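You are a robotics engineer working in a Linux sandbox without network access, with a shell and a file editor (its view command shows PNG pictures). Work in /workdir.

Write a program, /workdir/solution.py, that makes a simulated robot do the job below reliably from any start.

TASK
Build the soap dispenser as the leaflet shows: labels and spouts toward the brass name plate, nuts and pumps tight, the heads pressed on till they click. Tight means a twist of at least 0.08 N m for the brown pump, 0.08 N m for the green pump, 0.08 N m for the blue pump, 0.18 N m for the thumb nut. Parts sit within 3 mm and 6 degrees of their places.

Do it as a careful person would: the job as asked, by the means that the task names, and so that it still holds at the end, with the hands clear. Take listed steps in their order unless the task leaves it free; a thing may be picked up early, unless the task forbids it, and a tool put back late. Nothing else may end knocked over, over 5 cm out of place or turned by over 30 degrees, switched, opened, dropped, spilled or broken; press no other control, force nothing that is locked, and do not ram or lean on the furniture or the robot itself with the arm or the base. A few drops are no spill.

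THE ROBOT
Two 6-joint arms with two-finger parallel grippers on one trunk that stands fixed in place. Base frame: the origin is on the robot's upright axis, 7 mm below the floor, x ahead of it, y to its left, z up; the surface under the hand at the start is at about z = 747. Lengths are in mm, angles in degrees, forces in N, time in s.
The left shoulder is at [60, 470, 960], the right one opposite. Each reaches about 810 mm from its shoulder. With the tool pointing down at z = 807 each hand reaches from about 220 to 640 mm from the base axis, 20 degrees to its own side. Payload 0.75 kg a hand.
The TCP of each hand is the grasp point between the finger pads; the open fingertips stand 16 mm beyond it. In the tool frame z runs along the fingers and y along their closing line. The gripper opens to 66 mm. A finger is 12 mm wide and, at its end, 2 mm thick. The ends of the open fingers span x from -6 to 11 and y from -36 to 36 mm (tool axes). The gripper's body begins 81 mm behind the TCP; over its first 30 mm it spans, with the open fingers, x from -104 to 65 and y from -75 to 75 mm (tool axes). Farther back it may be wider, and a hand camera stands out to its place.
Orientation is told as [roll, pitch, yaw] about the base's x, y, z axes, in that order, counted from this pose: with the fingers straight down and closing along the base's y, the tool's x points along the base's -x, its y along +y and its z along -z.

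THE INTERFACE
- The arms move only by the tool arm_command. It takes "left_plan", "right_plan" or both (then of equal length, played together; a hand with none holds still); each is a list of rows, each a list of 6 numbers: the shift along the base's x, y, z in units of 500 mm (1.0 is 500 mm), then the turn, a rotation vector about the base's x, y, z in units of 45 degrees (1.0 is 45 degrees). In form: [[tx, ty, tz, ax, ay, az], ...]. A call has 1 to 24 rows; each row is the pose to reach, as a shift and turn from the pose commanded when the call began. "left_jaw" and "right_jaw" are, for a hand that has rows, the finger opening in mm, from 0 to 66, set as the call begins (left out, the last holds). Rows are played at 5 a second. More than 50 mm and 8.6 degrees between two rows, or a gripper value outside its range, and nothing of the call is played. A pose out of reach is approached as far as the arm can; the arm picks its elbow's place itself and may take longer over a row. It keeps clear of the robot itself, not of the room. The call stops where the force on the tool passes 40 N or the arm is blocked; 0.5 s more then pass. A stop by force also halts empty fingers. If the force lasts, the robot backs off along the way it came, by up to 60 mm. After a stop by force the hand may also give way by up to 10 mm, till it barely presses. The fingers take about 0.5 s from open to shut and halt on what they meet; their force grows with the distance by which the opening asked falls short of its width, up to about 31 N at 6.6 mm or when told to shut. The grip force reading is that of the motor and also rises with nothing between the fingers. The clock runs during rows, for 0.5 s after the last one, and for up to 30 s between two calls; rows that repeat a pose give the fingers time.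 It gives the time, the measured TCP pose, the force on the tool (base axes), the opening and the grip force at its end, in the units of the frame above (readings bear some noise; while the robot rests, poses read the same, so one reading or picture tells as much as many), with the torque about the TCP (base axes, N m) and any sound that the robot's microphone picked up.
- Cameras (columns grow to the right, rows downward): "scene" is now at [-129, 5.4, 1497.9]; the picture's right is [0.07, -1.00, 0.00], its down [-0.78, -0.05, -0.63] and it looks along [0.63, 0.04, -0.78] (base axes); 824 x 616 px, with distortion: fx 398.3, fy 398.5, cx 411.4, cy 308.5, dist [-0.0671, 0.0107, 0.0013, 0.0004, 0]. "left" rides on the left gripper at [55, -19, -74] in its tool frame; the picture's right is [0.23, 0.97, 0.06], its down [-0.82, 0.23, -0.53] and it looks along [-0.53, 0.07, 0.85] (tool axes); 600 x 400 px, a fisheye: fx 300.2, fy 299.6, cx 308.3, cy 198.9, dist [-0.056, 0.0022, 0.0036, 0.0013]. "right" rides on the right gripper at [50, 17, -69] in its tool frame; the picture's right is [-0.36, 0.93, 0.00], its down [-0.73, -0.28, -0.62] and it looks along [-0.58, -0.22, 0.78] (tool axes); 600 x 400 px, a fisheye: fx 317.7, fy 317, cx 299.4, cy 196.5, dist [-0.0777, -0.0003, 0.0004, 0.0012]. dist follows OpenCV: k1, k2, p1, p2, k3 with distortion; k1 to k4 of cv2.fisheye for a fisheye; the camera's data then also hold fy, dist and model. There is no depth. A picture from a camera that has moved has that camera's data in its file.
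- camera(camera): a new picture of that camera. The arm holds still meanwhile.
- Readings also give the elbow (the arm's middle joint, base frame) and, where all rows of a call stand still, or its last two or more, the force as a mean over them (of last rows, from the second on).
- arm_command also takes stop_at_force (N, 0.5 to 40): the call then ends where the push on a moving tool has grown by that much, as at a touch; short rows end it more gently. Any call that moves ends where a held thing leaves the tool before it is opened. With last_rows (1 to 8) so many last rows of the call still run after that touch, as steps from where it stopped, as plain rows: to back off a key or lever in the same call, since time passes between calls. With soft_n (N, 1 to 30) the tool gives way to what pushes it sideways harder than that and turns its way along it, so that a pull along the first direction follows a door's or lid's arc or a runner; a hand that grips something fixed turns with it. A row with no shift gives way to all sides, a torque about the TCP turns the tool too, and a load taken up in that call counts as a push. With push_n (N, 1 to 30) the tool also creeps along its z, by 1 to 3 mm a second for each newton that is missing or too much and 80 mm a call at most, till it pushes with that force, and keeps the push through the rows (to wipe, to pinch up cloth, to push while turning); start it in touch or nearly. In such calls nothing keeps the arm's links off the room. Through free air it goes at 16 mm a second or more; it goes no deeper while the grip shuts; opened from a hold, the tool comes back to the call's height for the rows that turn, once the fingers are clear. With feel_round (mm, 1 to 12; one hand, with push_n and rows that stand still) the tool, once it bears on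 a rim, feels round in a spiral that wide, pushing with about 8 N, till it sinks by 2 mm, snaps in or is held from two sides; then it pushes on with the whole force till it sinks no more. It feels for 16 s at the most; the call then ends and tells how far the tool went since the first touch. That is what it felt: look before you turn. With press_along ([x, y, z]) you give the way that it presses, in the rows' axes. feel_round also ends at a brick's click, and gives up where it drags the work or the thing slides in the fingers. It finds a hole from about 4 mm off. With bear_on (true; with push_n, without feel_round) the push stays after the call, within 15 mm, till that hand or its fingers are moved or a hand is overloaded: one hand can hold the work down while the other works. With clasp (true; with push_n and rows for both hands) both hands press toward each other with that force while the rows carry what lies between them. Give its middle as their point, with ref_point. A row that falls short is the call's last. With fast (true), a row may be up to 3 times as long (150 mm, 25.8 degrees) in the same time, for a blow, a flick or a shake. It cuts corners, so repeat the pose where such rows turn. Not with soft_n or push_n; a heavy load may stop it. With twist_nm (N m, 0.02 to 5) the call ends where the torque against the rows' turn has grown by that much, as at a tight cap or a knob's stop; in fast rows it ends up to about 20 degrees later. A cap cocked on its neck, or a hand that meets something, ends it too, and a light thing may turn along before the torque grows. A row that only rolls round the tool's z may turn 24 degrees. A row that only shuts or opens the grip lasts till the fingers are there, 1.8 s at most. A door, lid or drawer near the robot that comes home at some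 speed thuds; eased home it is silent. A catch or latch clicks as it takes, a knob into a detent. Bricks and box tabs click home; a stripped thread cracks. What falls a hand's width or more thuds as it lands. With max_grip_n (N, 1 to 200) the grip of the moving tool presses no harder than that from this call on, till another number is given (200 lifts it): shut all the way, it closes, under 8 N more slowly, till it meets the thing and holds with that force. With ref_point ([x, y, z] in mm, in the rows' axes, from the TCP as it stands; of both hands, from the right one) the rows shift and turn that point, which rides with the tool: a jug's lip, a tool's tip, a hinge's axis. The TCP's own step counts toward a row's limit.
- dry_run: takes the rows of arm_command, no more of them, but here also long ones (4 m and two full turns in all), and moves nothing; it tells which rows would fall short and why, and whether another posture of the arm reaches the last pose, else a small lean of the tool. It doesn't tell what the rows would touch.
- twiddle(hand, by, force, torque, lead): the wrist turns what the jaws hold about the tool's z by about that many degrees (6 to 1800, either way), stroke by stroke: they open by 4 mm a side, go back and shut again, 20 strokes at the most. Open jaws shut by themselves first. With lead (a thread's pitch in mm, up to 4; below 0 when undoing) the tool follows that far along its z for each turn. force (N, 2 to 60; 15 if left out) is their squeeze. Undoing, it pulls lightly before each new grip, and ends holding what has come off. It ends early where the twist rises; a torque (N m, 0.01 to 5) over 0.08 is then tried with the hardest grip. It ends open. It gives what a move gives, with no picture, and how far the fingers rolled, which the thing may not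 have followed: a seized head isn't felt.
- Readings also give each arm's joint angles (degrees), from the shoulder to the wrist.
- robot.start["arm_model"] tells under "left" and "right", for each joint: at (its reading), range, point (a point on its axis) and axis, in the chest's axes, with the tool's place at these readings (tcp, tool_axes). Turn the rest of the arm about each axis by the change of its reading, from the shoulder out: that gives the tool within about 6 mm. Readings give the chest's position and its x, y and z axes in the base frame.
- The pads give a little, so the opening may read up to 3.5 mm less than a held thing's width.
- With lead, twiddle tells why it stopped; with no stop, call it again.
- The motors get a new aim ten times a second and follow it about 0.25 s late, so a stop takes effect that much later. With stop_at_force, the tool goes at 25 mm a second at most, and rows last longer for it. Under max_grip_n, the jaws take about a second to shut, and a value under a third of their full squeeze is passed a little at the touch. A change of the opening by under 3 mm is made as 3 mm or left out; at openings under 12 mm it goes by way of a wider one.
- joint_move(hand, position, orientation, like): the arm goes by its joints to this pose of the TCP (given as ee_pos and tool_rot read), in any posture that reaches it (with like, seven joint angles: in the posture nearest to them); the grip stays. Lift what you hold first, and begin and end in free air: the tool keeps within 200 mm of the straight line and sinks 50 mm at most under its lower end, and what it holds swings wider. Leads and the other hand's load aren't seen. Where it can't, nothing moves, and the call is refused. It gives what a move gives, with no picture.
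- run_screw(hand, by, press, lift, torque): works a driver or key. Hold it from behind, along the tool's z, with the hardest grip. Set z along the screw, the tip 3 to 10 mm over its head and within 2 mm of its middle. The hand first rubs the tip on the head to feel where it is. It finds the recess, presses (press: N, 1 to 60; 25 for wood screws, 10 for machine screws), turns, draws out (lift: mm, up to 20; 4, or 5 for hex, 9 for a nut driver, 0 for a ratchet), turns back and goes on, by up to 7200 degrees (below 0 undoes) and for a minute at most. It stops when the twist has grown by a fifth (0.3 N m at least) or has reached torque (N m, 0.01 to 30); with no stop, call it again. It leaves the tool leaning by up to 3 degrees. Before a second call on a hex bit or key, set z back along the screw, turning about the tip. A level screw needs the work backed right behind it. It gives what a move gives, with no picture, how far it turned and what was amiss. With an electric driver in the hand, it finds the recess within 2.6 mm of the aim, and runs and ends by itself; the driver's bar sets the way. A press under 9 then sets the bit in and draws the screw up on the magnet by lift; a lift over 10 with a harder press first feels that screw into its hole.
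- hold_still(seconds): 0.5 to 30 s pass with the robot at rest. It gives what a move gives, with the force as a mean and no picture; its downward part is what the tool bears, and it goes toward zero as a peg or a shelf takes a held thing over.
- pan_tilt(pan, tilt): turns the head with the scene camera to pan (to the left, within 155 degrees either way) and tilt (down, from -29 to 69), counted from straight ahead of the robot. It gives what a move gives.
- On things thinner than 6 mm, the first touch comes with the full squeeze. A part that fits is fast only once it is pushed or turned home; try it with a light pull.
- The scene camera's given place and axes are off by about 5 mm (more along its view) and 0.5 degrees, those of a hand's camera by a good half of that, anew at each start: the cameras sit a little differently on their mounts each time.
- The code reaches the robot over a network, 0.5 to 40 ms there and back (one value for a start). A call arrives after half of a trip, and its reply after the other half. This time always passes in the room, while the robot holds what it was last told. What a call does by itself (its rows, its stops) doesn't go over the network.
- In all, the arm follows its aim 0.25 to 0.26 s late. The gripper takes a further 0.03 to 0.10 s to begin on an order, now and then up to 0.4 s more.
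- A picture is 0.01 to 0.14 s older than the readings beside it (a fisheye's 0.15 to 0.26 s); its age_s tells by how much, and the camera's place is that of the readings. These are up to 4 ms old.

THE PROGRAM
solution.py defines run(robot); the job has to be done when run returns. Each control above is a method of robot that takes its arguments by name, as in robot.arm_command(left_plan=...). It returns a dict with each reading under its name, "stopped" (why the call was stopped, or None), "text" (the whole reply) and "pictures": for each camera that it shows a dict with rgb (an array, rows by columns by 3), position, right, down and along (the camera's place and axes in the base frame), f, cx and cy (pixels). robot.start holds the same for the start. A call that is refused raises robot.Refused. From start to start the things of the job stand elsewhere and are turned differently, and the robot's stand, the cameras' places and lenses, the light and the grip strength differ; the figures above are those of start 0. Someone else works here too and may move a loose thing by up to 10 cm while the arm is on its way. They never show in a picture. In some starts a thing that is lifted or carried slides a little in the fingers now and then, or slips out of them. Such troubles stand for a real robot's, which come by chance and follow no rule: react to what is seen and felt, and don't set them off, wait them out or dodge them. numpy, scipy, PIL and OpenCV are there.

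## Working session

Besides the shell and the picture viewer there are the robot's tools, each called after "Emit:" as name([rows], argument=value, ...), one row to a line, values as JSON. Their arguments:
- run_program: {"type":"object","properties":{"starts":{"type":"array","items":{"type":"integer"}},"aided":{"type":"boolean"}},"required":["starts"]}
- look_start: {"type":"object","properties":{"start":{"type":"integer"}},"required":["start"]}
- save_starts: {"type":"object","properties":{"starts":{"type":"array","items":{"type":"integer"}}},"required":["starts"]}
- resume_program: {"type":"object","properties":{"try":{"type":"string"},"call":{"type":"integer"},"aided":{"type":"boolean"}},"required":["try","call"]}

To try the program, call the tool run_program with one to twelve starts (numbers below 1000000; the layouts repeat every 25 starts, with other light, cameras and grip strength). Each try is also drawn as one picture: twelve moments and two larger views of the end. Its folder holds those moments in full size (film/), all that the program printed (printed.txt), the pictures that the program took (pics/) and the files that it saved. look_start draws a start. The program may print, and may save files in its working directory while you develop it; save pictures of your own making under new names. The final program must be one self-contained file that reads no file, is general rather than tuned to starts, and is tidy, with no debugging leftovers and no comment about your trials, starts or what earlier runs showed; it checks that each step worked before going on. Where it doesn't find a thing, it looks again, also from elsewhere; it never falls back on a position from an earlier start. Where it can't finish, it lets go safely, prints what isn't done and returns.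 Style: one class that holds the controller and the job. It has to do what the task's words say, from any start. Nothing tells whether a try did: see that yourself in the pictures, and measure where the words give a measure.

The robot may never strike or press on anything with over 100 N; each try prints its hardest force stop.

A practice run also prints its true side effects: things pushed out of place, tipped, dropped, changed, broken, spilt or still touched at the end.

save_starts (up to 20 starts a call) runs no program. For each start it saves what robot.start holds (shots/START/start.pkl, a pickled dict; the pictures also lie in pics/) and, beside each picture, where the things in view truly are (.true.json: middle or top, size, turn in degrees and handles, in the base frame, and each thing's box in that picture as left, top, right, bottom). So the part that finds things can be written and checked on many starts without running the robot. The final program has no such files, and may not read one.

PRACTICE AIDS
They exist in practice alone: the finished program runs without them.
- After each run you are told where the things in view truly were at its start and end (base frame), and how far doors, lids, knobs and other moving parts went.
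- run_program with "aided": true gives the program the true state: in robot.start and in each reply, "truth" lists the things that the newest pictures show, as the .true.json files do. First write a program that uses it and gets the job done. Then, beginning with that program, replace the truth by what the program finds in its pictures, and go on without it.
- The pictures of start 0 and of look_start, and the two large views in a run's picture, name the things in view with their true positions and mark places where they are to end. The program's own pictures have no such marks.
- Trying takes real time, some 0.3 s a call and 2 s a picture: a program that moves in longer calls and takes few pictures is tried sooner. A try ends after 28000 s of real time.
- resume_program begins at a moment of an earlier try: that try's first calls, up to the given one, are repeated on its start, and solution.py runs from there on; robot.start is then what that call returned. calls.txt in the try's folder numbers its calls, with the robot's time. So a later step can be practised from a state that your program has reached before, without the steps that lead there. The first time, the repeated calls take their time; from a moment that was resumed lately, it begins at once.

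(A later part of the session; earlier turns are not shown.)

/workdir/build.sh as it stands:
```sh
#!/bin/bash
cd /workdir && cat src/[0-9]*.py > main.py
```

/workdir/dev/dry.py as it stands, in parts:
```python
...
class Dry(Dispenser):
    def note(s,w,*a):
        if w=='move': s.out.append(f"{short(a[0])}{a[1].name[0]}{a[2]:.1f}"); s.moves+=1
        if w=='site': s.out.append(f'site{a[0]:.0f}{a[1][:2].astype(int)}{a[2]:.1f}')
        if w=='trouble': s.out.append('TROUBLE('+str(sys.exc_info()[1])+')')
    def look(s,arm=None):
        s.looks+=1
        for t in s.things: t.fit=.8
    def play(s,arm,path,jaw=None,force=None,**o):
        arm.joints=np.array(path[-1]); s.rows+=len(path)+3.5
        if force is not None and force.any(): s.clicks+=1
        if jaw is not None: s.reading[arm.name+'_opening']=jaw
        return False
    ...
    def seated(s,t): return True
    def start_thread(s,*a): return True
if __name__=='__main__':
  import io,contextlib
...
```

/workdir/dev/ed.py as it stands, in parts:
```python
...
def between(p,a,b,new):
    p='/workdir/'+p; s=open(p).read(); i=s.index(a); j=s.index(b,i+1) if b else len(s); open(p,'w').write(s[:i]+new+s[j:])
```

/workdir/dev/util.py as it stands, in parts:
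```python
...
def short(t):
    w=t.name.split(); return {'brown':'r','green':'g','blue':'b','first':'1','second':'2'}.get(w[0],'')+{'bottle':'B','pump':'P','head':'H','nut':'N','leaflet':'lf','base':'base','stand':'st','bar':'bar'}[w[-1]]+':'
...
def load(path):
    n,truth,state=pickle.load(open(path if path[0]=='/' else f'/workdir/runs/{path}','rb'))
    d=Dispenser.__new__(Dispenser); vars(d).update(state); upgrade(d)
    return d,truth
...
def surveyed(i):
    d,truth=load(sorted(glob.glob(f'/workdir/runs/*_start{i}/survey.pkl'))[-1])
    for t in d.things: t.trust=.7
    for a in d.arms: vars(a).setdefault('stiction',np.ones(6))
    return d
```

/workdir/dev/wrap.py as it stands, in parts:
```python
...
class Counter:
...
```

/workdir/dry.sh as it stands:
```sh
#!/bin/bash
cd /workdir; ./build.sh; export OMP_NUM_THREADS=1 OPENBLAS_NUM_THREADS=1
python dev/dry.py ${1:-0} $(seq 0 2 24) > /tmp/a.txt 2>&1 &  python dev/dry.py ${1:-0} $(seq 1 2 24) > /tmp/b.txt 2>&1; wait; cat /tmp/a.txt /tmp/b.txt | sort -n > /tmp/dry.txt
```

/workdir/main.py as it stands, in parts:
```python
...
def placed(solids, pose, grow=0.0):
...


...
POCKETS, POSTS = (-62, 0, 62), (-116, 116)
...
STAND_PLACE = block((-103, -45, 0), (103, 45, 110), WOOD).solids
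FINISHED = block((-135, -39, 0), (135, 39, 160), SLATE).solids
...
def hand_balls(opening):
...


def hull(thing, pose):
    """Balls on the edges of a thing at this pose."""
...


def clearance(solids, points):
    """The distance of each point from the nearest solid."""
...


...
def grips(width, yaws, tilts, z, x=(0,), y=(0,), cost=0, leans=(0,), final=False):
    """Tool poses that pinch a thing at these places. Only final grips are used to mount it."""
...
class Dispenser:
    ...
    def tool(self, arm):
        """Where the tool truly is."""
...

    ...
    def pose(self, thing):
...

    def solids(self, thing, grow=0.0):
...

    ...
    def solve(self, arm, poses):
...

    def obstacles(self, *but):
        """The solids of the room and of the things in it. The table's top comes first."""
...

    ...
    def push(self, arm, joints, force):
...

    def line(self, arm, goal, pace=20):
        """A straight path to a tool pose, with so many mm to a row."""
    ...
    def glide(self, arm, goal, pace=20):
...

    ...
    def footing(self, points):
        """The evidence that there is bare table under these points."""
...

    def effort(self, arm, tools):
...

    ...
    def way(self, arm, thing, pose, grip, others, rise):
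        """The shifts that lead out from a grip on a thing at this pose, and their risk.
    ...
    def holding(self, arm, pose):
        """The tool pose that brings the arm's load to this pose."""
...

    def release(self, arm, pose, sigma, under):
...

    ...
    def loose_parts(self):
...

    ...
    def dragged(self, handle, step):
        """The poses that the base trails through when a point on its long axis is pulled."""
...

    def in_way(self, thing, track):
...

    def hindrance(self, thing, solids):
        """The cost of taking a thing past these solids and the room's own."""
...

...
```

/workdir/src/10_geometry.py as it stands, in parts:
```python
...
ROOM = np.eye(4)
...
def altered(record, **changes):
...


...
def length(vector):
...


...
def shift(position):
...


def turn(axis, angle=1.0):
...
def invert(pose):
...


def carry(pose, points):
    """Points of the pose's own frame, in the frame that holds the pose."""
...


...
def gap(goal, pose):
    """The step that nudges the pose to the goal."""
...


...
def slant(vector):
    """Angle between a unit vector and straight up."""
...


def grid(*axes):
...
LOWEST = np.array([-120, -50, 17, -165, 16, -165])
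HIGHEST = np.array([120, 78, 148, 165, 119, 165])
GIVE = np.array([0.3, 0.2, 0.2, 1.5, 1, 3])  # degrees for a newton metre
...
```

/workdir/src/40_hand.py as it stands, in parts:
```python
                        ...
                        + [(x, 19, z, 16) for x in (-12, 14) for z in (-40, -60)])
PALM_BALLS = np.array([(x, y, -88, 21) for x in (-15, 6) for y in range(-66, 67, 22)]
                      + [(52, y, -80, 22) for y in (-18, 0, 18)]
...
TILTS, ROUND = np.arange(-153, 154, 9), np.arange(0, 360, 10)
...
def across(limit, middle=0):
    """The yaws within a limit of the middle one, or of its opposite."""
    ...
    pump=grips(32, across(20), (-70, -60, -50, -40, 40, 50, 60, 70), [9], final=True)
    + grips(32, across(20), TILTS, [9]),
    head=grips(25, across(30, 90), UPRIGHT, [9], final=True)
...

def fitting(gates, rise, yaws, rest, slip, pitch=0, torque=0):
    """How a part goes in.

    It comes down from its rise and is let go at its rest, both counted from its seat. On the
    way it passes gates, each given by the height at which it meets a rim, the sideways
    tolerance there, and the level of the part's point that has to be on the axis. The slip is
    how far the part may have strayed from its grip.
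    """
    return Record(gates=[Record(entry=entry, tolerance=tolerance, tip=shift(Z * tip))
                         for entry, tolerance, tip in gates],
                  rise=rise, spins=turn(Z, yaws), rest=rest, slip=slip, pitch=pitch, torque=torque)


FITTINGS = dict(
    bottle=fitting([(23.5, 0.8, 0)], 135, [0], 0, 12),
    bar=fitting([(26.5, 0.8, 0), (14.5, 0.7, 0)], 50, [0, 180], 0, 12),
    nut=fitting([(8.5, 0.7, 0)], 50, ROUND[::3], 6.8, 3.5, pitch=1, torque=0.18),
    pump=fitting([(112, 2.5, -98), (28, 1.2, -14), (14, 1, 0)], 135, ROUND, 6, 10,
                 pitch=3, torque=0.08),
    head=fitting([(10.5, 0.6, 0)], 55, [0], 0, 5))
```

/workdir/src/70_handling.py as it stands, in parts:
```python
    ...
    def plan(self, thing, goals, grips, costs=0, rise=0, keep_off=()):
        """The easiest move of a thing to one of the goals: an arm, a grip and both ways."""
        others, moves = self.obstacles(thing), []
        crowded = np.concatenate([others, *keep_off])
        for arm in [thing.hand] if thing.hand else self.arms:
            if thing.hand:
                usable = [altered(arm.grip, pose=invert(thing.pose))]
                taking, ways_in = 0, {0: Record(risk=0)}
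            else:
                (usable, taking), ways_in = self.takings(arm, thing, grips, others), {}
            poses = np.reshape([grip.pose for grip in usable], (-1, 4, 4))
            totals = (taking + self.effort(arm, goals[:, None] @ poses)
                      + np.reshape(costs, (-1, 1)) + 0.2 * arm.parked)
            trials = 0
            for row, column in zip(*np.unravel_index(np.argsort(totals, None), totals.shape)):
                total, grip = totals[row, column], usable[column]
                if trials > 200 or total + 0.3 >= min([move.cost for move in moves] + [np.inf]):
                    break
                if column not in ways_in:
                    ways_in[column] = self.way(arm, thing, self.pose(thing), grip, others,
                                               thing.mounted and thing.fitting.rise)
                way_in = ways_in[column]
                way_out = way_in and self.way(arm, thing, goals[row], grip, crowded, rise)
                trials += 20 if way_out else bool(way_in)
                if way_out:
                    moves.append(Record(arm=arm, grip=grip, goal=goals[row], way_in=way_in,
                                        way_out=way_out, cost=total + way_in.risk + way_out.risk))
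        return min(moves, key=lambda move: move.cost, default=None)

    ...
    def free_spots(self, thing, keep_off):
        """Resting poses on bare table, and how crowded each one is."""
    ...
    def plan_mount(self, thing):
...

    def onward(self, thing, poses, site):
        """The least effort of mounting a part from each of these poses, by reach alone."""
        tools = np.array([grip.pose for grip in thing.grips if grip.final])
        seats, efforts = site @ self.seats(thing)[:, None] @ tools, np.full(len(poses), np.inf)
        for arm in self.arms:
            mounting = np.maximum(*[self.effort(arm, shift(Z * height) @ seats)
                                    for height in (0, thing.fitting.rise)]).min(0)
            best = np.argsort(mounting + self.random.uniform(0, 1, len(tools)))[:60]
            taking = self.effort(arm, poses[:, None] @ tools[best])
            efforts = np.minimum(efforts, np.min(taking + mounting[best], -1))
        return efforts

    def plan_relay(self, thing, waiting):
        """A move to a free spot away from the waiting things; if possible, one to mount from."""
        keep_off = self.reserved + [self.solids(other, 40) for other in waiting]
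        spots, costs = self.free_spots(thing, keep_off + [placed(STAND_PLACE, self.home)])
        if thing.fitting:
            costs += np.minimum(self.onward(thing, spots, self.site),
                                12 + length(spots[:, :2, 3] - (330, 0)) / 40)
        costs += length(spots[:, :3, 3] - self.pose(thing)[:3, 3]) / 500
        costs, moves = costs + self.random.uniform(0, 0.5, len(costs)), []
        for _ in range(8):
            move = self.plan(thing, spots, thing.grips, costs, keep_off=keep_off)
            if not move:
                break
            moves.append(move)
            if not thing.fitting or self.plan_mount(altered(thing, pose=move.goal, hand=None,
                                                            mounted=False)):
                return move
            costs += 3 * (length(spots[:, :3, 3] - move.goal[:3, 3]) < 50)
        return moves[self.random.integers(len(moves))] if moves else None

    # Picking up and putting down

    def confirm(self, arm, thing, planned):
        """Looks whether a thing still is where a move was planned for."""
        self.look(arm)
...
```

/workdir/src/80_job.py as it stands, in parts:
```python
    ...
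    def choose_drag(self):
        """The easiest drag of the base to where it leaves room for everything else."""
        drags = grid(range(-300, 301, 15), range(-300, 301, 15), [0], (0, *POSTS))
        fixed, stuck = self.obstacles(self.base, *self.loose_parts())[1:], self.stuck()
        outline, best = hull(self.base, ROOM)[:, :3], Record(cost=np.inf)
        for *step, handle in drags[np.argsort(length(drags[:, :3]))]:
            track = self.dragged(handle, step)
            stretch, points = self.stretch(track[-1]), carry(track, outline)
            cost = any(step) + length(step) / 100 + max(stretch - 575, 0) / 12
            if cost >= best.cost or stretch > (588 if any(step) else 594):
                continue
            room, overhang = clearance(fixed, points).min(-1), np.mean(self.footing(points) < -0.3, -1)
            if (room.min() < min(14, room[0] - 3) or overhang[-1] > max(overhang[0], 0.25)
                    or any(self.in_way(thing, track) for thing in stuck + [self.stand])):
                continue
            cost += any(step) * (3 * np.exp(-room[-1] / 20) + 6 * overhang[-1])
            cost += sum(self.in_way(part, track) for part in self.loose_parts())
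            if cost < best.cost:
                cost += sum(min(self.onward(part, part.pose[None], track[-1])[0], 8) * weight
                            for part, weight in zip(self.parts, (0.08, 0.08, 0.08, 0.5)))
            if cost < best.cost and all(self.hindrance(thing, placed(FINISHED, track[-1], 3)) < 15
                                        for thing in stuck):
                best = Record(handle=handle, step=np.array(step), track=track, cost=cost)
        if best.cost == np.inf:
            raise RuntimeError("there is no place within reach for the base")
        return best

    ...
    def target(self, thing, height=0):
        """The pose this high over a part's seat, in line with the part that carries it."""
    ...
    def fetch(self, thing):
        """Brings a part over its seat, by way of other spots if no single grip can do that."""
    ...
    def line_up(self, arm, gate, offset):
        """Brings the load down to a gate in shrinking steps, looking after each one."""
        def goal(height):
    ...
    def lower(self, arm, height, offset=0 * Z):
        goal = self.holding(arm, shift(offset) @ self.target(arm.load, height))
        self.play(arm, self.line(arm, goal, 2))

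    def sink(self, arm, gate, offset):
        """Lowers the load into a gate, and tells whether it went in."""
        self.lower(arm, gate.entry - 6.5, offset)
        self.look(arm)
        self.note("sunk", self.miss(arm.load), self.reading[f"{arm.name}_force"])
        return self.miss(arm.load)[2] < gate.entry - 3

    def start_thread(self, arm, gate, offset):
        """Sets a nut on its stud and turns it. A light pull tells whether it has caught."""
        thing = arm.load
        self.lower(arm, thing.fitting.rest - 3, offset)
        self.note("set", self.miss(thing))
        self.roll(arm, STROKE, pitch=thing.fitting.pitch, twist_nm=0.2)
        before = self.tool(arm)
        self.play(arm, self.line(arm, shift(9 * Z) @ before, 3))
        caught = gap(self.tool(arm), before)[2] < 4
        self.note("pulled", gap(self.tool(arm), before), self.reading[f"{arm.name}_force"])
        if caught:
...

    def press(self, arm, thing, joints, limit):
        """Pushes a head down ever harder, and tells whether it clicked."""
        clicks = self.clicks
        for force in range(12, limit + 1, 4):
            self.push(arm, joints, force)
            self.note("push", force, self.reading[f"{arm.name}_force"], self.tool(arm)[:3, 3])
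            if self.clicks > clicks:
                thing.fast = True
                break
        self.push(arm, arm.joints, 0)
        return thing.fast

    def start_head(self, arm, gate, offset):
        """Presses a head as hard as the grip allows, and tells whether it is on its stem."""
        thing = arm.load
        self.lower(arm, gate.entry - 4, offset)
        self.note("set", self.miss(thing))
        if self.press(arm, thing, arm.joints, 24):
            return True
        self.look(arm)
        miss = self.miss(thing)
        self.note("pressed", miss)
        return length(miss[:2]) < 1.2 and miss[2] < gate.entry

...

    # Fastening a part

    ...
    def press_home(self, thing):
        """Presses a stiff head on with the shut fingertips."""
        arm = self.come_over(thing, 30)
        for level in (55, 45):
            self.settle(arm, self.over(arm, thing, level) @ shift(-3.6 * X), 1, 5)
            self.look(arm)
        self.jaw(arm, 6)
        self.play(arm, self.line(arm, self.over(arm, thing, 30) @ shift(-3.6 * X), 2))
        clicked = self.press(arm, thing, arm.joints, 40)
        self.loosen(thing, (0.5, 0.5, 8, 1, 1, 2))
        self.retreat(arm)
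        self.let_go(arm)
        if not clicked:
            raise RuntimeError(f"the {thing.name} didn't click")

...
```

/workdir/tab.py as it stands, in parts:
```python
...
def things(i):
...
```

```bash
cd /workdir && ./e <<'E'
sub('src/10_geometry.py','[120, 78, 148','[120, 79, 148')
sub('src/70_handling.py','''            trials = 0
''','''            trials = np.zeros(len(goals))
''')
sub('src/70_handling.py','''                if trials > 200 or total + 0.3 >= min([move.cost for move in moves] + [np.inf]):
                    break
''','''                if trials.sum() > 200 or total + 0.3 >= min([move.cost for move in moves] + [np.inf]):
                    break
                if trials[row] > 3 + 400 / len(goals):
                    continue
''')
sub('src/70_handling.py','trials += 20 if way_out','trials[row] += 20 if way_out')
sub('dev/dry.py','[:700]','[:420]')
E
time ./dry.sh; cat /tmp/dry.txt
```

```text
0 FAIL cpu 5 moves 10 rows 1599 site-116[0 0]0.4 st:r2.4 2N:r3.8 st:r0.9 rB:l1.0 gB:l0.8 bB:l1.0 bar:l1.8 1N:r3.2 2N:r5.1 TROUBLE(the right hand can't reach its goal) 2N:l2.5 TROUBLE(the left hand can't reach its goal) TROUBLE(the left hand can't reach its goal) TROUBLE(the left hand can't reach its goal) TROUBLE(the left hand can't reach its goal) TROUBLE(the left hand can't reach its goal) TROUBLE(the left hand can't reach its goal) TROUBLE(the l
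1 OK cpu 13 moves 19 rows 2826 site0[-120  -45]3.4 1N:r1.9 st:r3.5 gP:r5.5 st:r1.9 base:l1.2 site0[-45 -15]1.7 base:l0.9 site-116[0 0]0.1 rB:l0.6 gB:l0.7 bB:l0.9 bar:l1.7 1N:r1.9 2N:l4.3 rP:r6.4 gP:r3.3 bP:r3.4 rH:r2.6 gH:l1.5 bH:l7.7 bH:l1.1
2 OK cpu 10 moves 20 rows 3260 site-116[-15  90]2.8 st:r3.6 bP:r6.5 st:r2.5 base:l1.3 site-116[0 0]0.8 rB:l4.1 rB:l0.7 gB:l0.7 bB:l0.8 bar:l1.9 1N:r1.9 2N:r2.4 2N:l4.0 rP:r8.2 rP:r3.7 gP:r3.7 bP:r3.7 rH:r2.0 rH:l1.5 gH:r2.3 bH:r1.0
3 OK cpu 13 moves 19 rows 2882 site-116[ 30 165]2.9 base:l0.7 site116[-60  15]1.8 base:l1.1 site-116[0 0]0.2 rB:l0.9 gB:l0.7 bB:l0.8 bar:l2.1 1N:l1.6 2N:r2.9 2N:l2.5 rP:r5.2 rP:l3.8 gP:l6.3 bP:r5.7 bP:l4.3 rH:r1.9 rH:l0.8 gH:l1.1 bH:r1.9 bH:l0.8
4 FAIL cpu 8 moves 11 rows 1456 site-116[-15 -30]2.5 st:r2.8 rP:r5.5 bH:r5.4 st:r1.1 base:r0.8 site116[0 0]0.5 rB:l1.0 gB:l0.9 bB:l0.8 bar:l1.6 1N:r1.8 2N:l2.2 TROUBLE(the left hand can't reach its goal) TROUBLE(the left hand can't reach its goal) TROUBLE(the left hand can't reach its goal) TROUBLE(the left hand can't reach its goal) TROUBLE(the left hand can't reach its goal) TROUBLE(the left hand can't reach its goal) TROUBLE(the left hand can't 
5 OK cpu 11 moves 20 rows 3248 site0[-75  30]2.7 1N:r2.2 st:r2.8 rP:r3.6 st:r1.2 base:r1.3 site-116[0 0]0.8 rB:l0.8 gB:l0.8 bB:l1.8 bB:l0.9 bar:l1.7 1N:r2.0 2N:l4.3 TROUBLE(the left hand can't reach its goal) 2N:l1.5 rP:r3.7 gP:r6.9 bP:r3.9 rH:r6.4 rH:r2.5 gH:l2.5 bH:r2.9
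6 OK cpu 15 moves 21 rows 3236 site116[-60  90]2.4 rP:r13.0 st:r2.1 bP:r5.2 st:r0.8 base:r0.9 site116[-30  45]1.9 base:r1.1 site-116[0 0]0.1 rB:l0.9 gB:l0.8 bB:l0.7 bar:l1.9 1N:r2.8 2N:l1.8 rP:l5.3 gP:r4.3 gP:l5.6 bP:r4.0 rH:l1.1 gH:r2.0 gH:l1.0 bH:r1.9 bH:l1.0
7 OK cpu 15 moves 19 rows 2792 site0[-120  -30]6.2 2N:r2.6 gP:r6.2 rH:r2.1 base:r1.5 site0[-60 -15]3.5 base:r1.0 site-116[0 0]1.8 rB:r0.7 gB:l3.3 gB:r0.9 bB:l2.1 bar:l6.8 1N:r2.6 2N:r1.7 rP:r3.5 gP:r6.4 bP:r3.6 bP:r3.0 rH:r0.9 gH:r0.7 bH:r0.7
8 FAIL cpu 18 moves 15 rows 1861 site0[-60 195]4.3 rB:l1.8 base:r1.5 site0[-30 120]2.6 base:l1.5 site0[-15  60]1.9 base:l1.0 site-116[0 0]0.1 rB:l0.7 gB:l0.8 bB:l0.8 bar:l1.6 1N:r3.0 TROUBLE(the right hand can't reach its goal) 1N:r2.8 TROUBLE(the right hand can't reach its goal) 1N:r2.8 TROUBLE(the right hand can't reach its goal) 1N:r2.8 TROUBLE(the right hand can't reach its goal) 1N:r2.7 TROUBLE(the right hand can't reach its goal) 1N:r2.8 TROUB
9 FAIL cpu 41 moves 0 rows 25 TROUBLE(there is no place within reach for the base) TROUBLE(there is no place within reach for the base) TROUBLE(there is no place within reach for the base) TROUBLE(there is no place within reach for the base) TROUBLE(there is no place within reach for the base) TROUBLE(there is no place within reach for the base) TROUBLE(there is no place within reach for the base)
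10 FAIL cpu 76 moves 0 rows 24 TROUBLE(there is no place within reach for the base) TROUBLE(there is no place within reach for the base) TROUBLE(there is no place within reach for the base) TROUBLE(there is no place within reach for the base) TROUBLE(there is no place within reach for the base) TROUBLE(there is no place within reach for the base) TROUBLE(there is no place within reach for the base)
11 OK cpu 11 moves 17 rows 2712 site-116[0 0]5.4 rB:r1.2 gB:l2.4 gB:r1.0 bB:l3.0 bB:r0.9 bar:l6.9 bar:r1.8 1N:r1.4 2N:r2.7 gP:r4.5 rP:r4.0 rP:r3.6 gP:r3.8 bP:r3.5 rH:r1.5 gH:r3.2 bH:r1.0
12 FAIL cpu 15 moves 19 rows 2298 site0[-90  90]4.6 gB:l1.8 st:r2.2 rP:r4.0 rH:r7.9 bH:l2.0 st:r1.0 base:r2.5 site0[-30  45]1.9 base:l1.5 site-116[0 0]0.1 rB:l0.8 gB:l0.9 bB:l0.8 bar:l1.8 1N:r2.3 TROUBLE(the right hand can't reach its goal) 1N:r2.1 TROUBLE(the right hand can't reach its goal) 1N:r2.0 TROUBLE(the right hand can't reach its goal) 1N:r2.1 TROUBLE(the right hand can't reach its goal) 1N:r2.1 TROUBLE(the right hand can't reach its goal) 1
13 OK cpu 12 moves 20 rows 3191 site116[-120   30]2.9 st:r6.2 rP:r5.9 st:r4.8 base:l1.8 site116[-45  15]2.2 base:l1.0 site-116[0 0]0.1 rB:l0.8 gB:l0.8 bB:l0.7 bar:l1.5 1N:r1.8 2N:r5.2 TROUBLE(the right hand can't reach its goal) 2N:l3.8 TROUBLE(the left hand can't reach its goal) 2N:l1.5 rP:r3.2 gP:r5.0 gP:r2.9 bP:r4.0 rH:r0.9 gH:r1.2 bH:r2.4
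14 OK cpu 10 moves 20 rows 3115 site116[-90  45]2.9 st:r2.6 rP:r5.6 gB:l2.5 gP:l6.3 bP:r4.6 st:r1.0 base:l1.4 site-116[0 0]0.9 rB:l1.0 gB:l0.9 bB:l0.9 bar:l1.9 1N:l1.9 2N:r4.0 TROUBLE(the right hand can't reach its goal) 2N:l2.1 rP:l3.3 gP:l4.3 bP:r3.2 rH:l2.4 gH:l0.8 bH:l2.9
15 OK cpu 11 moves 17 rows 2715 site0[-165   30]3.6 base:r1.8 site0[-45  45]2.2 base:r1.4 site-116[0 0]0.2 rB:l0.9 gB:l1.7 gB:l0.7 bB:l0.8 bar:l1.7 1N:l4.6 TROUBLE(the left hand can't reach its goal) 1N:l1.6 2N:r2.9 rP:r3.3 gP:r3.7 bP:r6.7 rH:r1.0 gH:r1.6 bH:r3.2 bH:l2.0
16 OK cpu 9 moves 21 rows 3304 site-116[-75  30]2.7 st:r2.6 rP:r6.1 gP:r4.2 st:r0.8 base:l1.4 site-116[0 0]0.8 rB:l4.3 rB:l0.9 gB:l1.8 bB:l2.9 bB:l0.7 bar:l1.8 1N:r2.4 2N:l3.1 rP:r3.8 gP:r3.3 bP:r3.9 bP:r3.5 rH:r2.7 rH:l2.1 gH:r2.6 bH:r1.0
17 OK cpu 22 moves 24 rows 3644 site-116[ 90 225]4.8 gB:l1.5 base:l1.0 site116[-30  90]3.4 rP:r6.1 rH:l2.2 base:r1.0 site-116[0 0]0.3 rB:l1.0 gB:l0.8 bB:l0.8 bar:l3.3 1N:r2.4 2N:r4.0 2N:l3.1 TROUBLE(the left hand can't reach its goal) 2N:l1.6 rP:r4.3 rP:r4.6 rP:r4.7 rP:l3.6 gP:r3.7 bP:r4.9 bP:r3.3 rH:l0.7 gH:r3.9 gH:l2.7 bH:r3.2
18 FAIL cpu 15 moves 18 rows 2390 site-116[-75 -90]4.9 st:r3.4 bP:r4.0 st:r1.0 base:l1.0 site-116[-30 -45]3.9 base:l0.8 site-116[0 0]1.7 rB:r0.9 gB:l3.5 bB:l3.1 bB:r0.9 bar:l3.3 1N:r2.2 2N:r2.1 TROUBLE(the right hand can't reach its goal) 2N:r2.1 TROUBLE(the right hand can't reach its goal) 2N:r2.1 TROUBLE(the right hand can't reach its goal) 2N:r2.1 TROUBLE(the right hand can't reach its goal) 2N:r2.1 TROUBLE(the right hand can't reach its goal) 2N:
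19 OK cpu 35 moves 41 rows 4714 site116[-150  -60]4.0 rP:r6.9 st:r2.2 gP:r4.0 st:r0.9 base:r1.9 site0[-30 -30]2.9 base:r1.1 site-116[0 0]0.2 rB:l1.0 gB:l1.0 bB:l2.4 bB:l2.4 bB:l2.5 bB:l2.4 bB:l2.2 TROUBLE(no grip brings the blue bottle to its place) bB:l2.7 bB:l2.2 bB:l2.6 bB:l2.4 bB:l2.6 TROUBLE(no grip brings the blue bottle to its place) bB:l2.2 bB:l2.5 bB:l2.6 bB:l2.3 bB:l2.3 TROUBLE(no grip brings the blue bottle to its place) bB:l2.8 bB:l2.9 
20 OK cpu 10 moves 17 rows 2598 site116[-75  45]2.7 bH:l1.9 base:l1.3 site-116[0 0]0.2 gH:l2.0 rB:l0.8 gB:l0.7 bB:l0.9 bar:l2.2 1N:r3.1 TROUBLE(the right hand can't reach its goal) 1N:l2.2 2N:l3.5 TROUBLE(the left hand can't reach its goal) 2N:l1.5 rP:l3.7 gP:r3.9 bP:l3.4 rH:l1.2 gH:l0.7 bH:l0.7
21 FAIL cpu 45 moves 0 rows 32 TROUBLE(there is no place within reach for the base) TROUBLE(there is no place within reach for the base) TROUBLE(there is no place within reach for the base) TROUBLE(there is no place within reach for the base) TROUBLE(there is no place within reach for the base) TROUBLE(there is no place within reach for the base) TROUBLE(there is no place within reach for the base)
22 OK cpu 19 moves 23 rows 3290 site-116[-210    0]7.0 st:r3.6 rP:r7.9 gP:r6.5 rH:r3.0 st:r2.6 base:l4.0 site-116[-105 -150]4.7 base:l1.7 site-116[-60 -90]3.3 base:r1.6 site-116[-15 -30]3.0 base:r0.9 site-116[0 0]0.4 rB:l2.8 gB:l1.4 bB:l0.9 bar:l2.1 1N:l1.6 2N:r1.7 rP:r3.4 gP:r3.1 bP:r4.2 bP:r2.8 rH:r1.3 gH:l4.5 gH:l1.1 bH:r1.0
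23 OK cpu 18 moves 23 rows 3370 site116[ 15 285]7.2 rB:l1.7 bB:l1.8 base:r2.1 site116[ 15 195]4.0 base:l1.8 site-116[15 90]3.0 base:l0.8 site-116[0 0]0.2 rB:l0.7 gB:l2.2 bB:l0.8 bar:l1.6 1N:r1.9 1N:l1.9 2N:r2.4 2N:l1.9 rP:r5.0 rP:l3.4 gP:r7.3 gP:l3.3 bP:r4.6 bP:l4.0 rH:r2.1 rH:l0.9 gH:l1.1 bH:l2.9
24 OK cpu 13 moves 16 rows 2564 site-116[ -30 -150]4.9 rH:r2.2 base:r1.9 site-116[-15 -60]3.1 base:r1.0 site-116[0 0]1.2 rB:l3.1 rB:r1.1 gB:l4.4 bB:l2.0 bar:l2.9 1N:l1.8 2N:r1.8 rP:r4.6 gP:r4.0 bP:r3.0 rH:r0.6 gH:r0.8 bH:r0.6
real	4m8.590s
user	7m44.485s
sys	0m6.361s
```

```bash
cd /workdir && cat > dev/t29.py <<'E'
from util import *
from collections import Counter
for i in map(int,sys.argv[1:]):
  self=d=surveyed(i)
  drags = grid(range(-300, 301, 15), range(-300, 301, 15), [0], (0, *POSTS))
  fixed, stuck = self.obstacles(self.base, *self.loose_parts())[1:], self.stuck()
  outline= hull(self.base, ROOM)[:, :3]; C=Counter(); ex={}
  print(i,[(short(t),round(self.hindrance(t,self.solids(self.base,3)),1),round(self.hindrance(t,self.deck),1)) for t in stuck])
  for *step, handle in drags[np.argsort(length(drags[:, :3]))]:
    track = self.dragged(handle, step)
    stretch, points = self.stretch(track[-1]), carry(track, outline)
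    if stretch>588: continue
    room, overhang = clearance(fixed, points).min(-1), np.mean(self.footing(points) < -0.3, -1)
    w=['room']*int(room.min() < min(14, room[0] - 3))+['over']*int(overhang[-1] > max(overhang[0], 0.25))+[short(t) for t in stuck+[self.stand] if self.in_way(t,track)]
    if not w: w=['h'+short(t) for t in stuck if self.hindrance(t, placed(FINISHED, track[-1], 3))>15]
    C[tuple(w)]+=1; ex.setdefault(tuple(w),(int(handle),np.array(step[:2]).astype(int)))
  for k,v in C.most_common(12): print('  ',k,v,ex[k])
E
python dev/t29.py 9 10 21
```

```text
9 [('bar:', np.float64(1.0), np.float64(1.0)), ('bP:', inf, inf)]
   ('room', 'bar:') 879 (0, array([-45,  30]))
   ('room', 'over', 'bar:') 625 (0, array([-165,    0]))
   ('room',) 380 (-116, array([-15,  90]))
   ('hbP:',) 230 (116, array([-60, -60]))
   ('room', 'bP:') 63 (0, array([-150, -180]))
   ('bP:',) 32 (0, array([-120, -195]))
   ('room', 'bP:', 'st:') 22 (0, array([ -90, -240]))
   ('bar:',) 1 (116, array([-60, -45]))
10 [('bar:', inf, inf)]
   ('hbar:',) 931 (0, array([-60,  30]))
   ('room', 'over') 421 (0, array([-195,  -15]))
   ('room', 'bar:') 374 (0, array([-150,   75]))
   ('room',) 251 (0, array([-135,   75]))
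   ('room', 'st:') 53 (116, array([ 180, -165]))
   ('room', 'over', 'bar:') 40 (0, array([-210,   15]))
   ('st:',) 20 (116, array([ 150, -165]))
   ('over',) 11 (116, array([-150, -225]))
   ('bar:',) 10 (0, array([-120,  135]))
21 [('bar:', np.float64(0.5), np.float64(0.7)), ('rP:', inf, inf)]
   ('room', 'bar:') 614 (0, array([-120,   30]))
   ('hrP:',) 282 (0, array([-105,   15]))
   ('room', 'over') 189 (0, array([-255,    0]))
   ('over',) 135 (0, array([-210,  -60]))
   ('room', 'over', 'bar:') 110 (0, array([-225,   45]))
   ('room',) 92 (116, array([-105,  120]))
   ('room', 'st:') 78 (-116, array([ -60, -180]))
   ('room', 'over', 'st:') 20 (-116, array([-255, -270]))
   ('bar:',) 4 (0, array([-195,   30]))
   ('st:',) 2 (-116, array([  15, -255]))
```

```bash
cd /workdir && cat > dev/t27.py <<'E'
from util import *
d=surveyed(int(sys.argv[1])); t=[t for t in d.things if short(t)==sys.argv[2]+':'][0]; d.site=d.base.pose
print(t.pose[:3],d.table.pose[2,3])
for arm in d.arms:
    T=t.pose@np.array([g.pose for g in t.grips]); q=d.solve(arm,T); ok=np.isfinite(d.effort(arm,T))
    print(arm.name,ok.sum())
    if ok.any():
        R={n:d.room(arm,q[ok],hand_balls(t.grips[0].jaw),s) for n,s in [('table',d.obstacles()[:1]),('fix',d.fixtures)]+[(short(u),d.solids(u)) for u in d.things]}
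        k=np.argsort(-np.min([R['table'],R['fix'],R['lf:'],R[short(t)]],0))[:4]
        for j in k: print(q[ok][j].round(),round(slant(-T[ok][j,:3,2])),{n:round(float(r[j]),1) for n,r in R.items() if r[j]<5}, d.way(arm,t,t.pose,t.grips[np.flatnonzero(ok)[j]],d.obstacles(*d.things[1:]),0) is not None)
E
python dev/t27.py 9 bP; python dev/t27.py 21 rP;  python dev/t27.py 10 bar
```

```text
[[ -0.    -0.55   0.83 573.83]
 [ -0.     0.83   0.55  38.71]
 [ -1.     0.    -0.   757.33]] 741.5783313008856
left 0
right 1
[ 47.  79.  37. -47.  16.  58.] 54 {'bP:': -10.2} False
[[  0.     0.96  -0.29 658.9 ]
 [  0.    -0.29  -0.96 -55.98]
 [ -1.    -0.    -0.   760.74]] 744.6614807009311
left 0
right 0
[[  0.2    0.98  -0.   230.51]
 [ -0.98   0.2   -0.   298.08]
 [  0.     0.     1.   748.85]] 734.7251083281092
left 107
[ -36.   27.  128.  -18.   32. -122.] 12 {'fix': -3.0, 'bar:': 4.9} False
[-37.  28. 127. -18.  33.  57.] 12 {'fix': -3.0} False
[ -47.   32.  120.    4.   45. -152.] 19 {'fix': -3.1} False
[-45.  29. 124.  -2.  36.  35.] 11 {'fix': -3.6} False
right 0
```

```bash
cd /workdir && ./e <<'E'
sub('src/10_geometry.py','[120, 79, 148','[120, 80, 148')
sub('src/40_hand.py','[(x, y, -88, 21) for x in (-15, 6) for y in range(-66, 67, 22)]','[(x, y, -96, 21) for x in (-15, 6) for y in range(-60, 61, 20)]')
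sub('src/40_hand.py','''    + grips(32, across(20), TILTS, [9]),''','''    + grips(32, across(20), TILTS, [9]) + grips(8, across(40), TILTS, [31], cost=3),''')
between('src/80_job.py','    def sink(self','    def press(self','''    def sink(self, arm, gate, offset):
        """Lowers the load into a gate, and tells whether it went in.

        A head is pressed as hard as the grip allows. A nut's thread may seize it with a jerk.
        """
        thing = arm.load
        stopped = self.lower(arm, gate.entry - gate.depth, offset)
        if thing.kind == "head" and self.press(arm, thing, 24) or thing.kind == "nut" and stopped:
            return True
        self.look(arm)
        miss = self.miss(thing, gate.tip)
        self.note("sunk", miss, self.reading[f"{arm.name}_force"])
        if gate.depth < 5:
            return length(miss[:2]) < 1.6 and miss[2] < gate.entry + 2
        return miss[2] < gate.entry - 3

''')
sub('src/80_job.py','        self.play(arm, self.line(arm, goal, 2))\n','        return self.play(arm, self.line(arm, goal, 2))\n')
sub('src/80_job.py','''    def press(self, arm, thing, joints, limit):
        """Pushes a head down ever harder, and tells whether it clicked."""
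        clicks = self.clicks''','''    def press(self, arm, thing, limit):
        """Pushes a head down ever harder, and tells whether it clicked."""
        clicks, joints = self.clicks, arm.joints''')
sub('src/80_job.py','self.press(arm, thing, arm.joints, 40)','self.press(arm, thing, 40)')
between('src/80_job.py','    def start_head','    # Fastening','''    def draw_back(self, arm, gate):
        """Lifts the load out of a gate, and tells whether it came. A caught nut doesn't."""
        before = self.tool(arm)
        self.play(arm, self.line(arm, shift(8 * Z) @ before, 3))
        self.note("pulled", gap(self.tool(arm), before), self.reading[f"{arm.name}_force"])
        if arm.load.kind == "nut" and gap(self.tool(arm), before)[2] < 4:
            self.push(arm, arm.joints, 0)
            return False
        self.glide(arm, self.holding(arm, self.target(arm.load, gate.entry + 15)), 4)
        return True

    def mount(self, thing):
        arm = self.fetch(thing)
        for gate in thing.fitting.gates:
            for attempt in range(6):
                offset = self.random.normal(0, 0.8 * (attempt > 1), 3) * (1, 1, 0)
                self.line_up(arm, gate, offset)
                if self.sink(arm, gate, offset) or not self.draw_back(arm, gate):
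                    break
            else:
                raise RuntimeError(f"the {thing.name} won't go in")
        if gate.depth > 5:
            self.lower(arm, thing.fitting.rest)
        self.leave(arm)

    def leave(self, arm):
        """Lets go of a part in its place."""
        rest = invert(self.base.pose) @ self.target(arm.load, arm.load.fitting.rest)
        self.release(arm, rest, (1, 1, 1, 0.5, 0.5, 1.5), self.base)

''')
between('src/40_hand.py','def fitting(','FITTINGS','''def fitting(gates, rise, yaws, rest, slip, depth=6.5, pitch=0, torque=0):
    """How a part goes in.

    It comes down from its rise and is let go at its rest, both counted from its seat. On the
    way it passes gates, each given by the height at which it meets a rim, the sideways
    tolerance there, and the level of the part's point that has to be on the axis. It is sunk
    into each by the depth. The slip is how far the part may have strayed from its grip.
    """
    return Record(gates=[Record(entry=entry, tolerance=tolerance, tip=shift(Z * tip), depth=depth)
                         for entry, tolerance, tip in gates],
                  rise=rise, spins=turn(Z, yaws), rest=rest, slip=slip, pitch=pitch, torque=torque)


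''')
sub('src/40_hand.py','6.8, 3.5, pitch=1','6.8, 3.5, 4.5, pitch=1')
sub('src/40_hand.py','55, [0], 0, 5))','55, [0], 0, 5, 4))')
sub('dev/dry.py',"    def start_thread(s,*a): return True\n","")
E
./build.sh; export OMP_NUM_THREADS=1; (python dev/dry.py 0 9 10 & python dev/dry.py 0 21 19; wait); cp /tmp/top19.png v/a.png
```

```text
9 OK cpu 13 moves 18 rows 2886 site116[ -60 -120]3.5 rP:l4.4 base:l0.8 site-116[-15  60]1.9 2N:l2.1 base:l1.0 site-116[0 0]0.1 rB:l0.9 gB:l0.8 bB:l0.8 bar:l1.9 1N:l3.3 2N:l1.7 rP:l3.3 gP:r4.8 bP:r8.5 bP:r3.3 rH:r2.6 rH:l1.0 gH:l0.8 bH:l1.3
21 OK cpu 14 moves 17 rows 2848 site0[-150  -30]2.9 st:r6.4 rP:r12.8 st:r5.5 base:l1.6 site0[-60 -15]2.0 base:l1.1 site-116[0 0]0.2 rB:l1.0 gB:l0.9 bB:l1.4 bar:l1.6 1N:r1.8 2N:r2.9 rP:r3.2 gP:r3.4 bP:r5.3 rH:r0.9 gH:r0.7 bH:r1.8
19 OK cpu 28 moves 31 rows 3934 site116[-150  -60]4.0 rP:r6.7 st:r1.8 gP:r4.1 st:r0.9 base:r1.8 site0[-30 -30]2.9 base:r1.1 site-116[0 0]0.2 rB:l1.0 gB:l1.1 bB:l2.3 bB:l2.7 bB:l2.4 bB:l2.6 bB:l2.2 TROUBLE(no grip brings the blue bottle to its place) bB:l2.2 bB:l2.4 bB:l2.8 bB:l2.6 bB:l2.4 TROUBLE(no grip brings the blue bottle to its place) bB:l2.6 bB:l2.5 bB:r2.4 bar:l2.1 1N:r4.2 2N:r1.6 rP:r3.3 gP:r6.1 bP:r4.4 rH:r1.0 gH:l6.2 gH:l0.9 bH:l2.1
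10 FAIL cpu 86 moves 0 rows 24 TROUBLE(there is no place within reach for the base) TROUBLE(there is no place within reach for the base) TROUBLE(there is no place within reach for the base) TROUBLE(there is no place within reach for the base) TROUBLE(there is no place within reach for the base) TROUBLE(there is no place within reach for the base) TROUBLE(there is no place within reach for the base)
```

View /workdir/v/a.png

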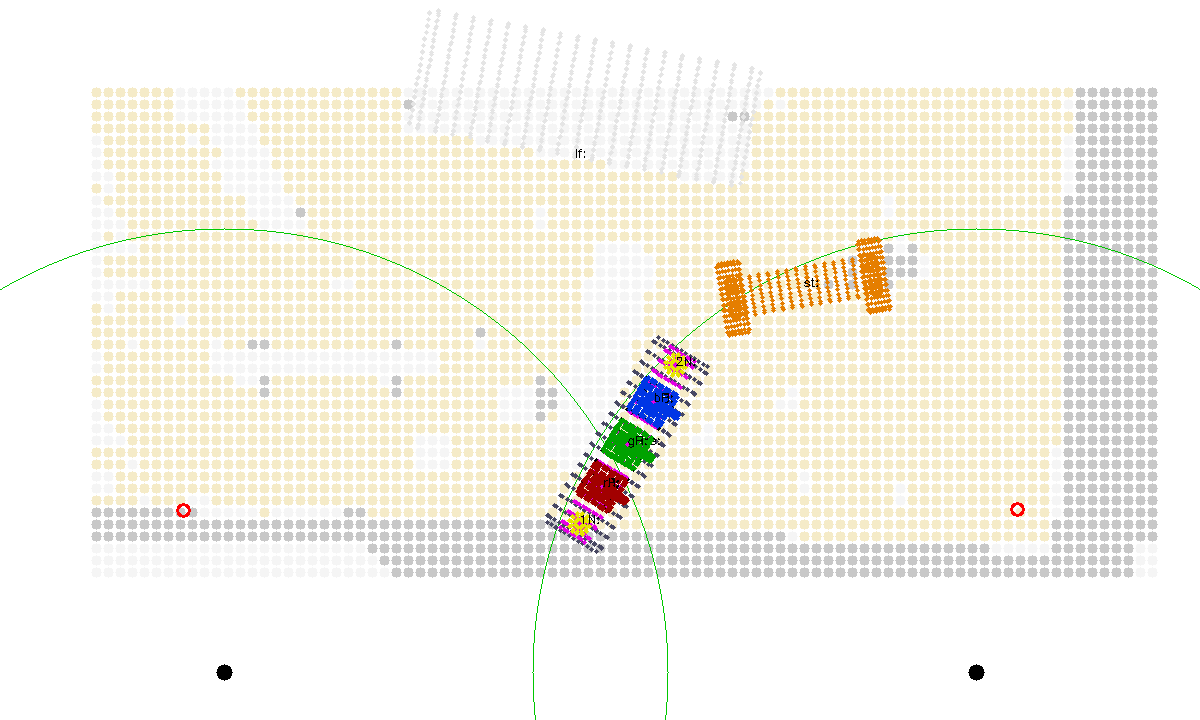

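```bash
cd /workdir && ./e <<'E'
between('src/70_handling.py','    def onward','    # Picking up','''    def onward(self, thing, poses, site):
        """Each arm's effort to mount a part from each of these poses, by its reach alone."""
        tools = np.array([grip.pose for grip in thing.grips if grip.final])
        seats, efforts = site @ self.seats(thing)[:, None] @ tools, []
        for arm in self.arms:
            mounting = np.maximum(*[self.effort(arm, shift(Z * height) @ seats)
                                    for height in (0, thing.fitting.rise)]).min(0)
            best = np.argsort(mounting + self.random.uniform(0, 2, len(tools)))[:60]
            taking = self.effort(arm, poses[:, None] @ tools[best])
            efforts.append(np.min(taking + mounting[best], -1))
        return np.array(efforts)

    def plan_relay(self, thing, waiting):
        """A move to a free spot away from the waiting things; if possible, one to mount from."""
        keep_off = self.reserved + [self.solids(other, 40) for other in waiting]
        spots, costs = self.free_spots(thing, keep_off + [placed(STAND_PLACE, self.home)])
        costs += length(spots[:, :3, 3] - self.pose(thing)[:3, 3]) / 500
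        costs += self.random.uniform(0, 0.5, len(costs))
        if not thing.fitting:
            return self.plan(thing, spots, thing.grips, costs, keep_off=keep_off)
        onward, moves = self.onward(thing, spots, self.site), []
        astray = 12 + length(spots[:, :2, 3] - (330, 0)) / 40
        for _ in range(8):
            move = self.plan(thing, spots, thing.grips, costs + np.minimum(onward.min(0), astray),
                             keep_off=keep_off)
            if not move:
                break
            if self.plan_mount(altered(thing, pose=move.goal, hand=None, mounted=False)):
                return move
            moves.append(move)
            spacing = length(spots[:, :3, 3] - move.goal[:3, 3])
            costs += 2 * (spacing < 50)
            onward[onward[:, spacing < 1].min(1).argmin()] += 2
        return moves[self.random.integers(len(moves))] if moves else None

''')
sub('src/80_job.py','track[-1])[0], 8)','track[-1]).min(), 8)')
E
./build.sh; python dev/t27.py 10 bar
```

```text
[[  0.2    0.98  -0.   230.51]
 [ -0.98   0.2   -0.   298.08]
 [  0.     0.     1.   748.85]] 734.7251083281092
left 107
[ -50.   37.  114.    7.   55. -156.] 28 {'fix': -1.9} False
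[-48.  33. 118.   4.  45.  28.] 19 {'fix': -2.0} False
[ -53.   33.  116.    8.   46. -162.] 18 {'fix': -2.6} False
[ -36.   27.  128.  -18.   32. -122.] 12 {'fix': -3.0, 'bar:': 4.9} False
right 0
```

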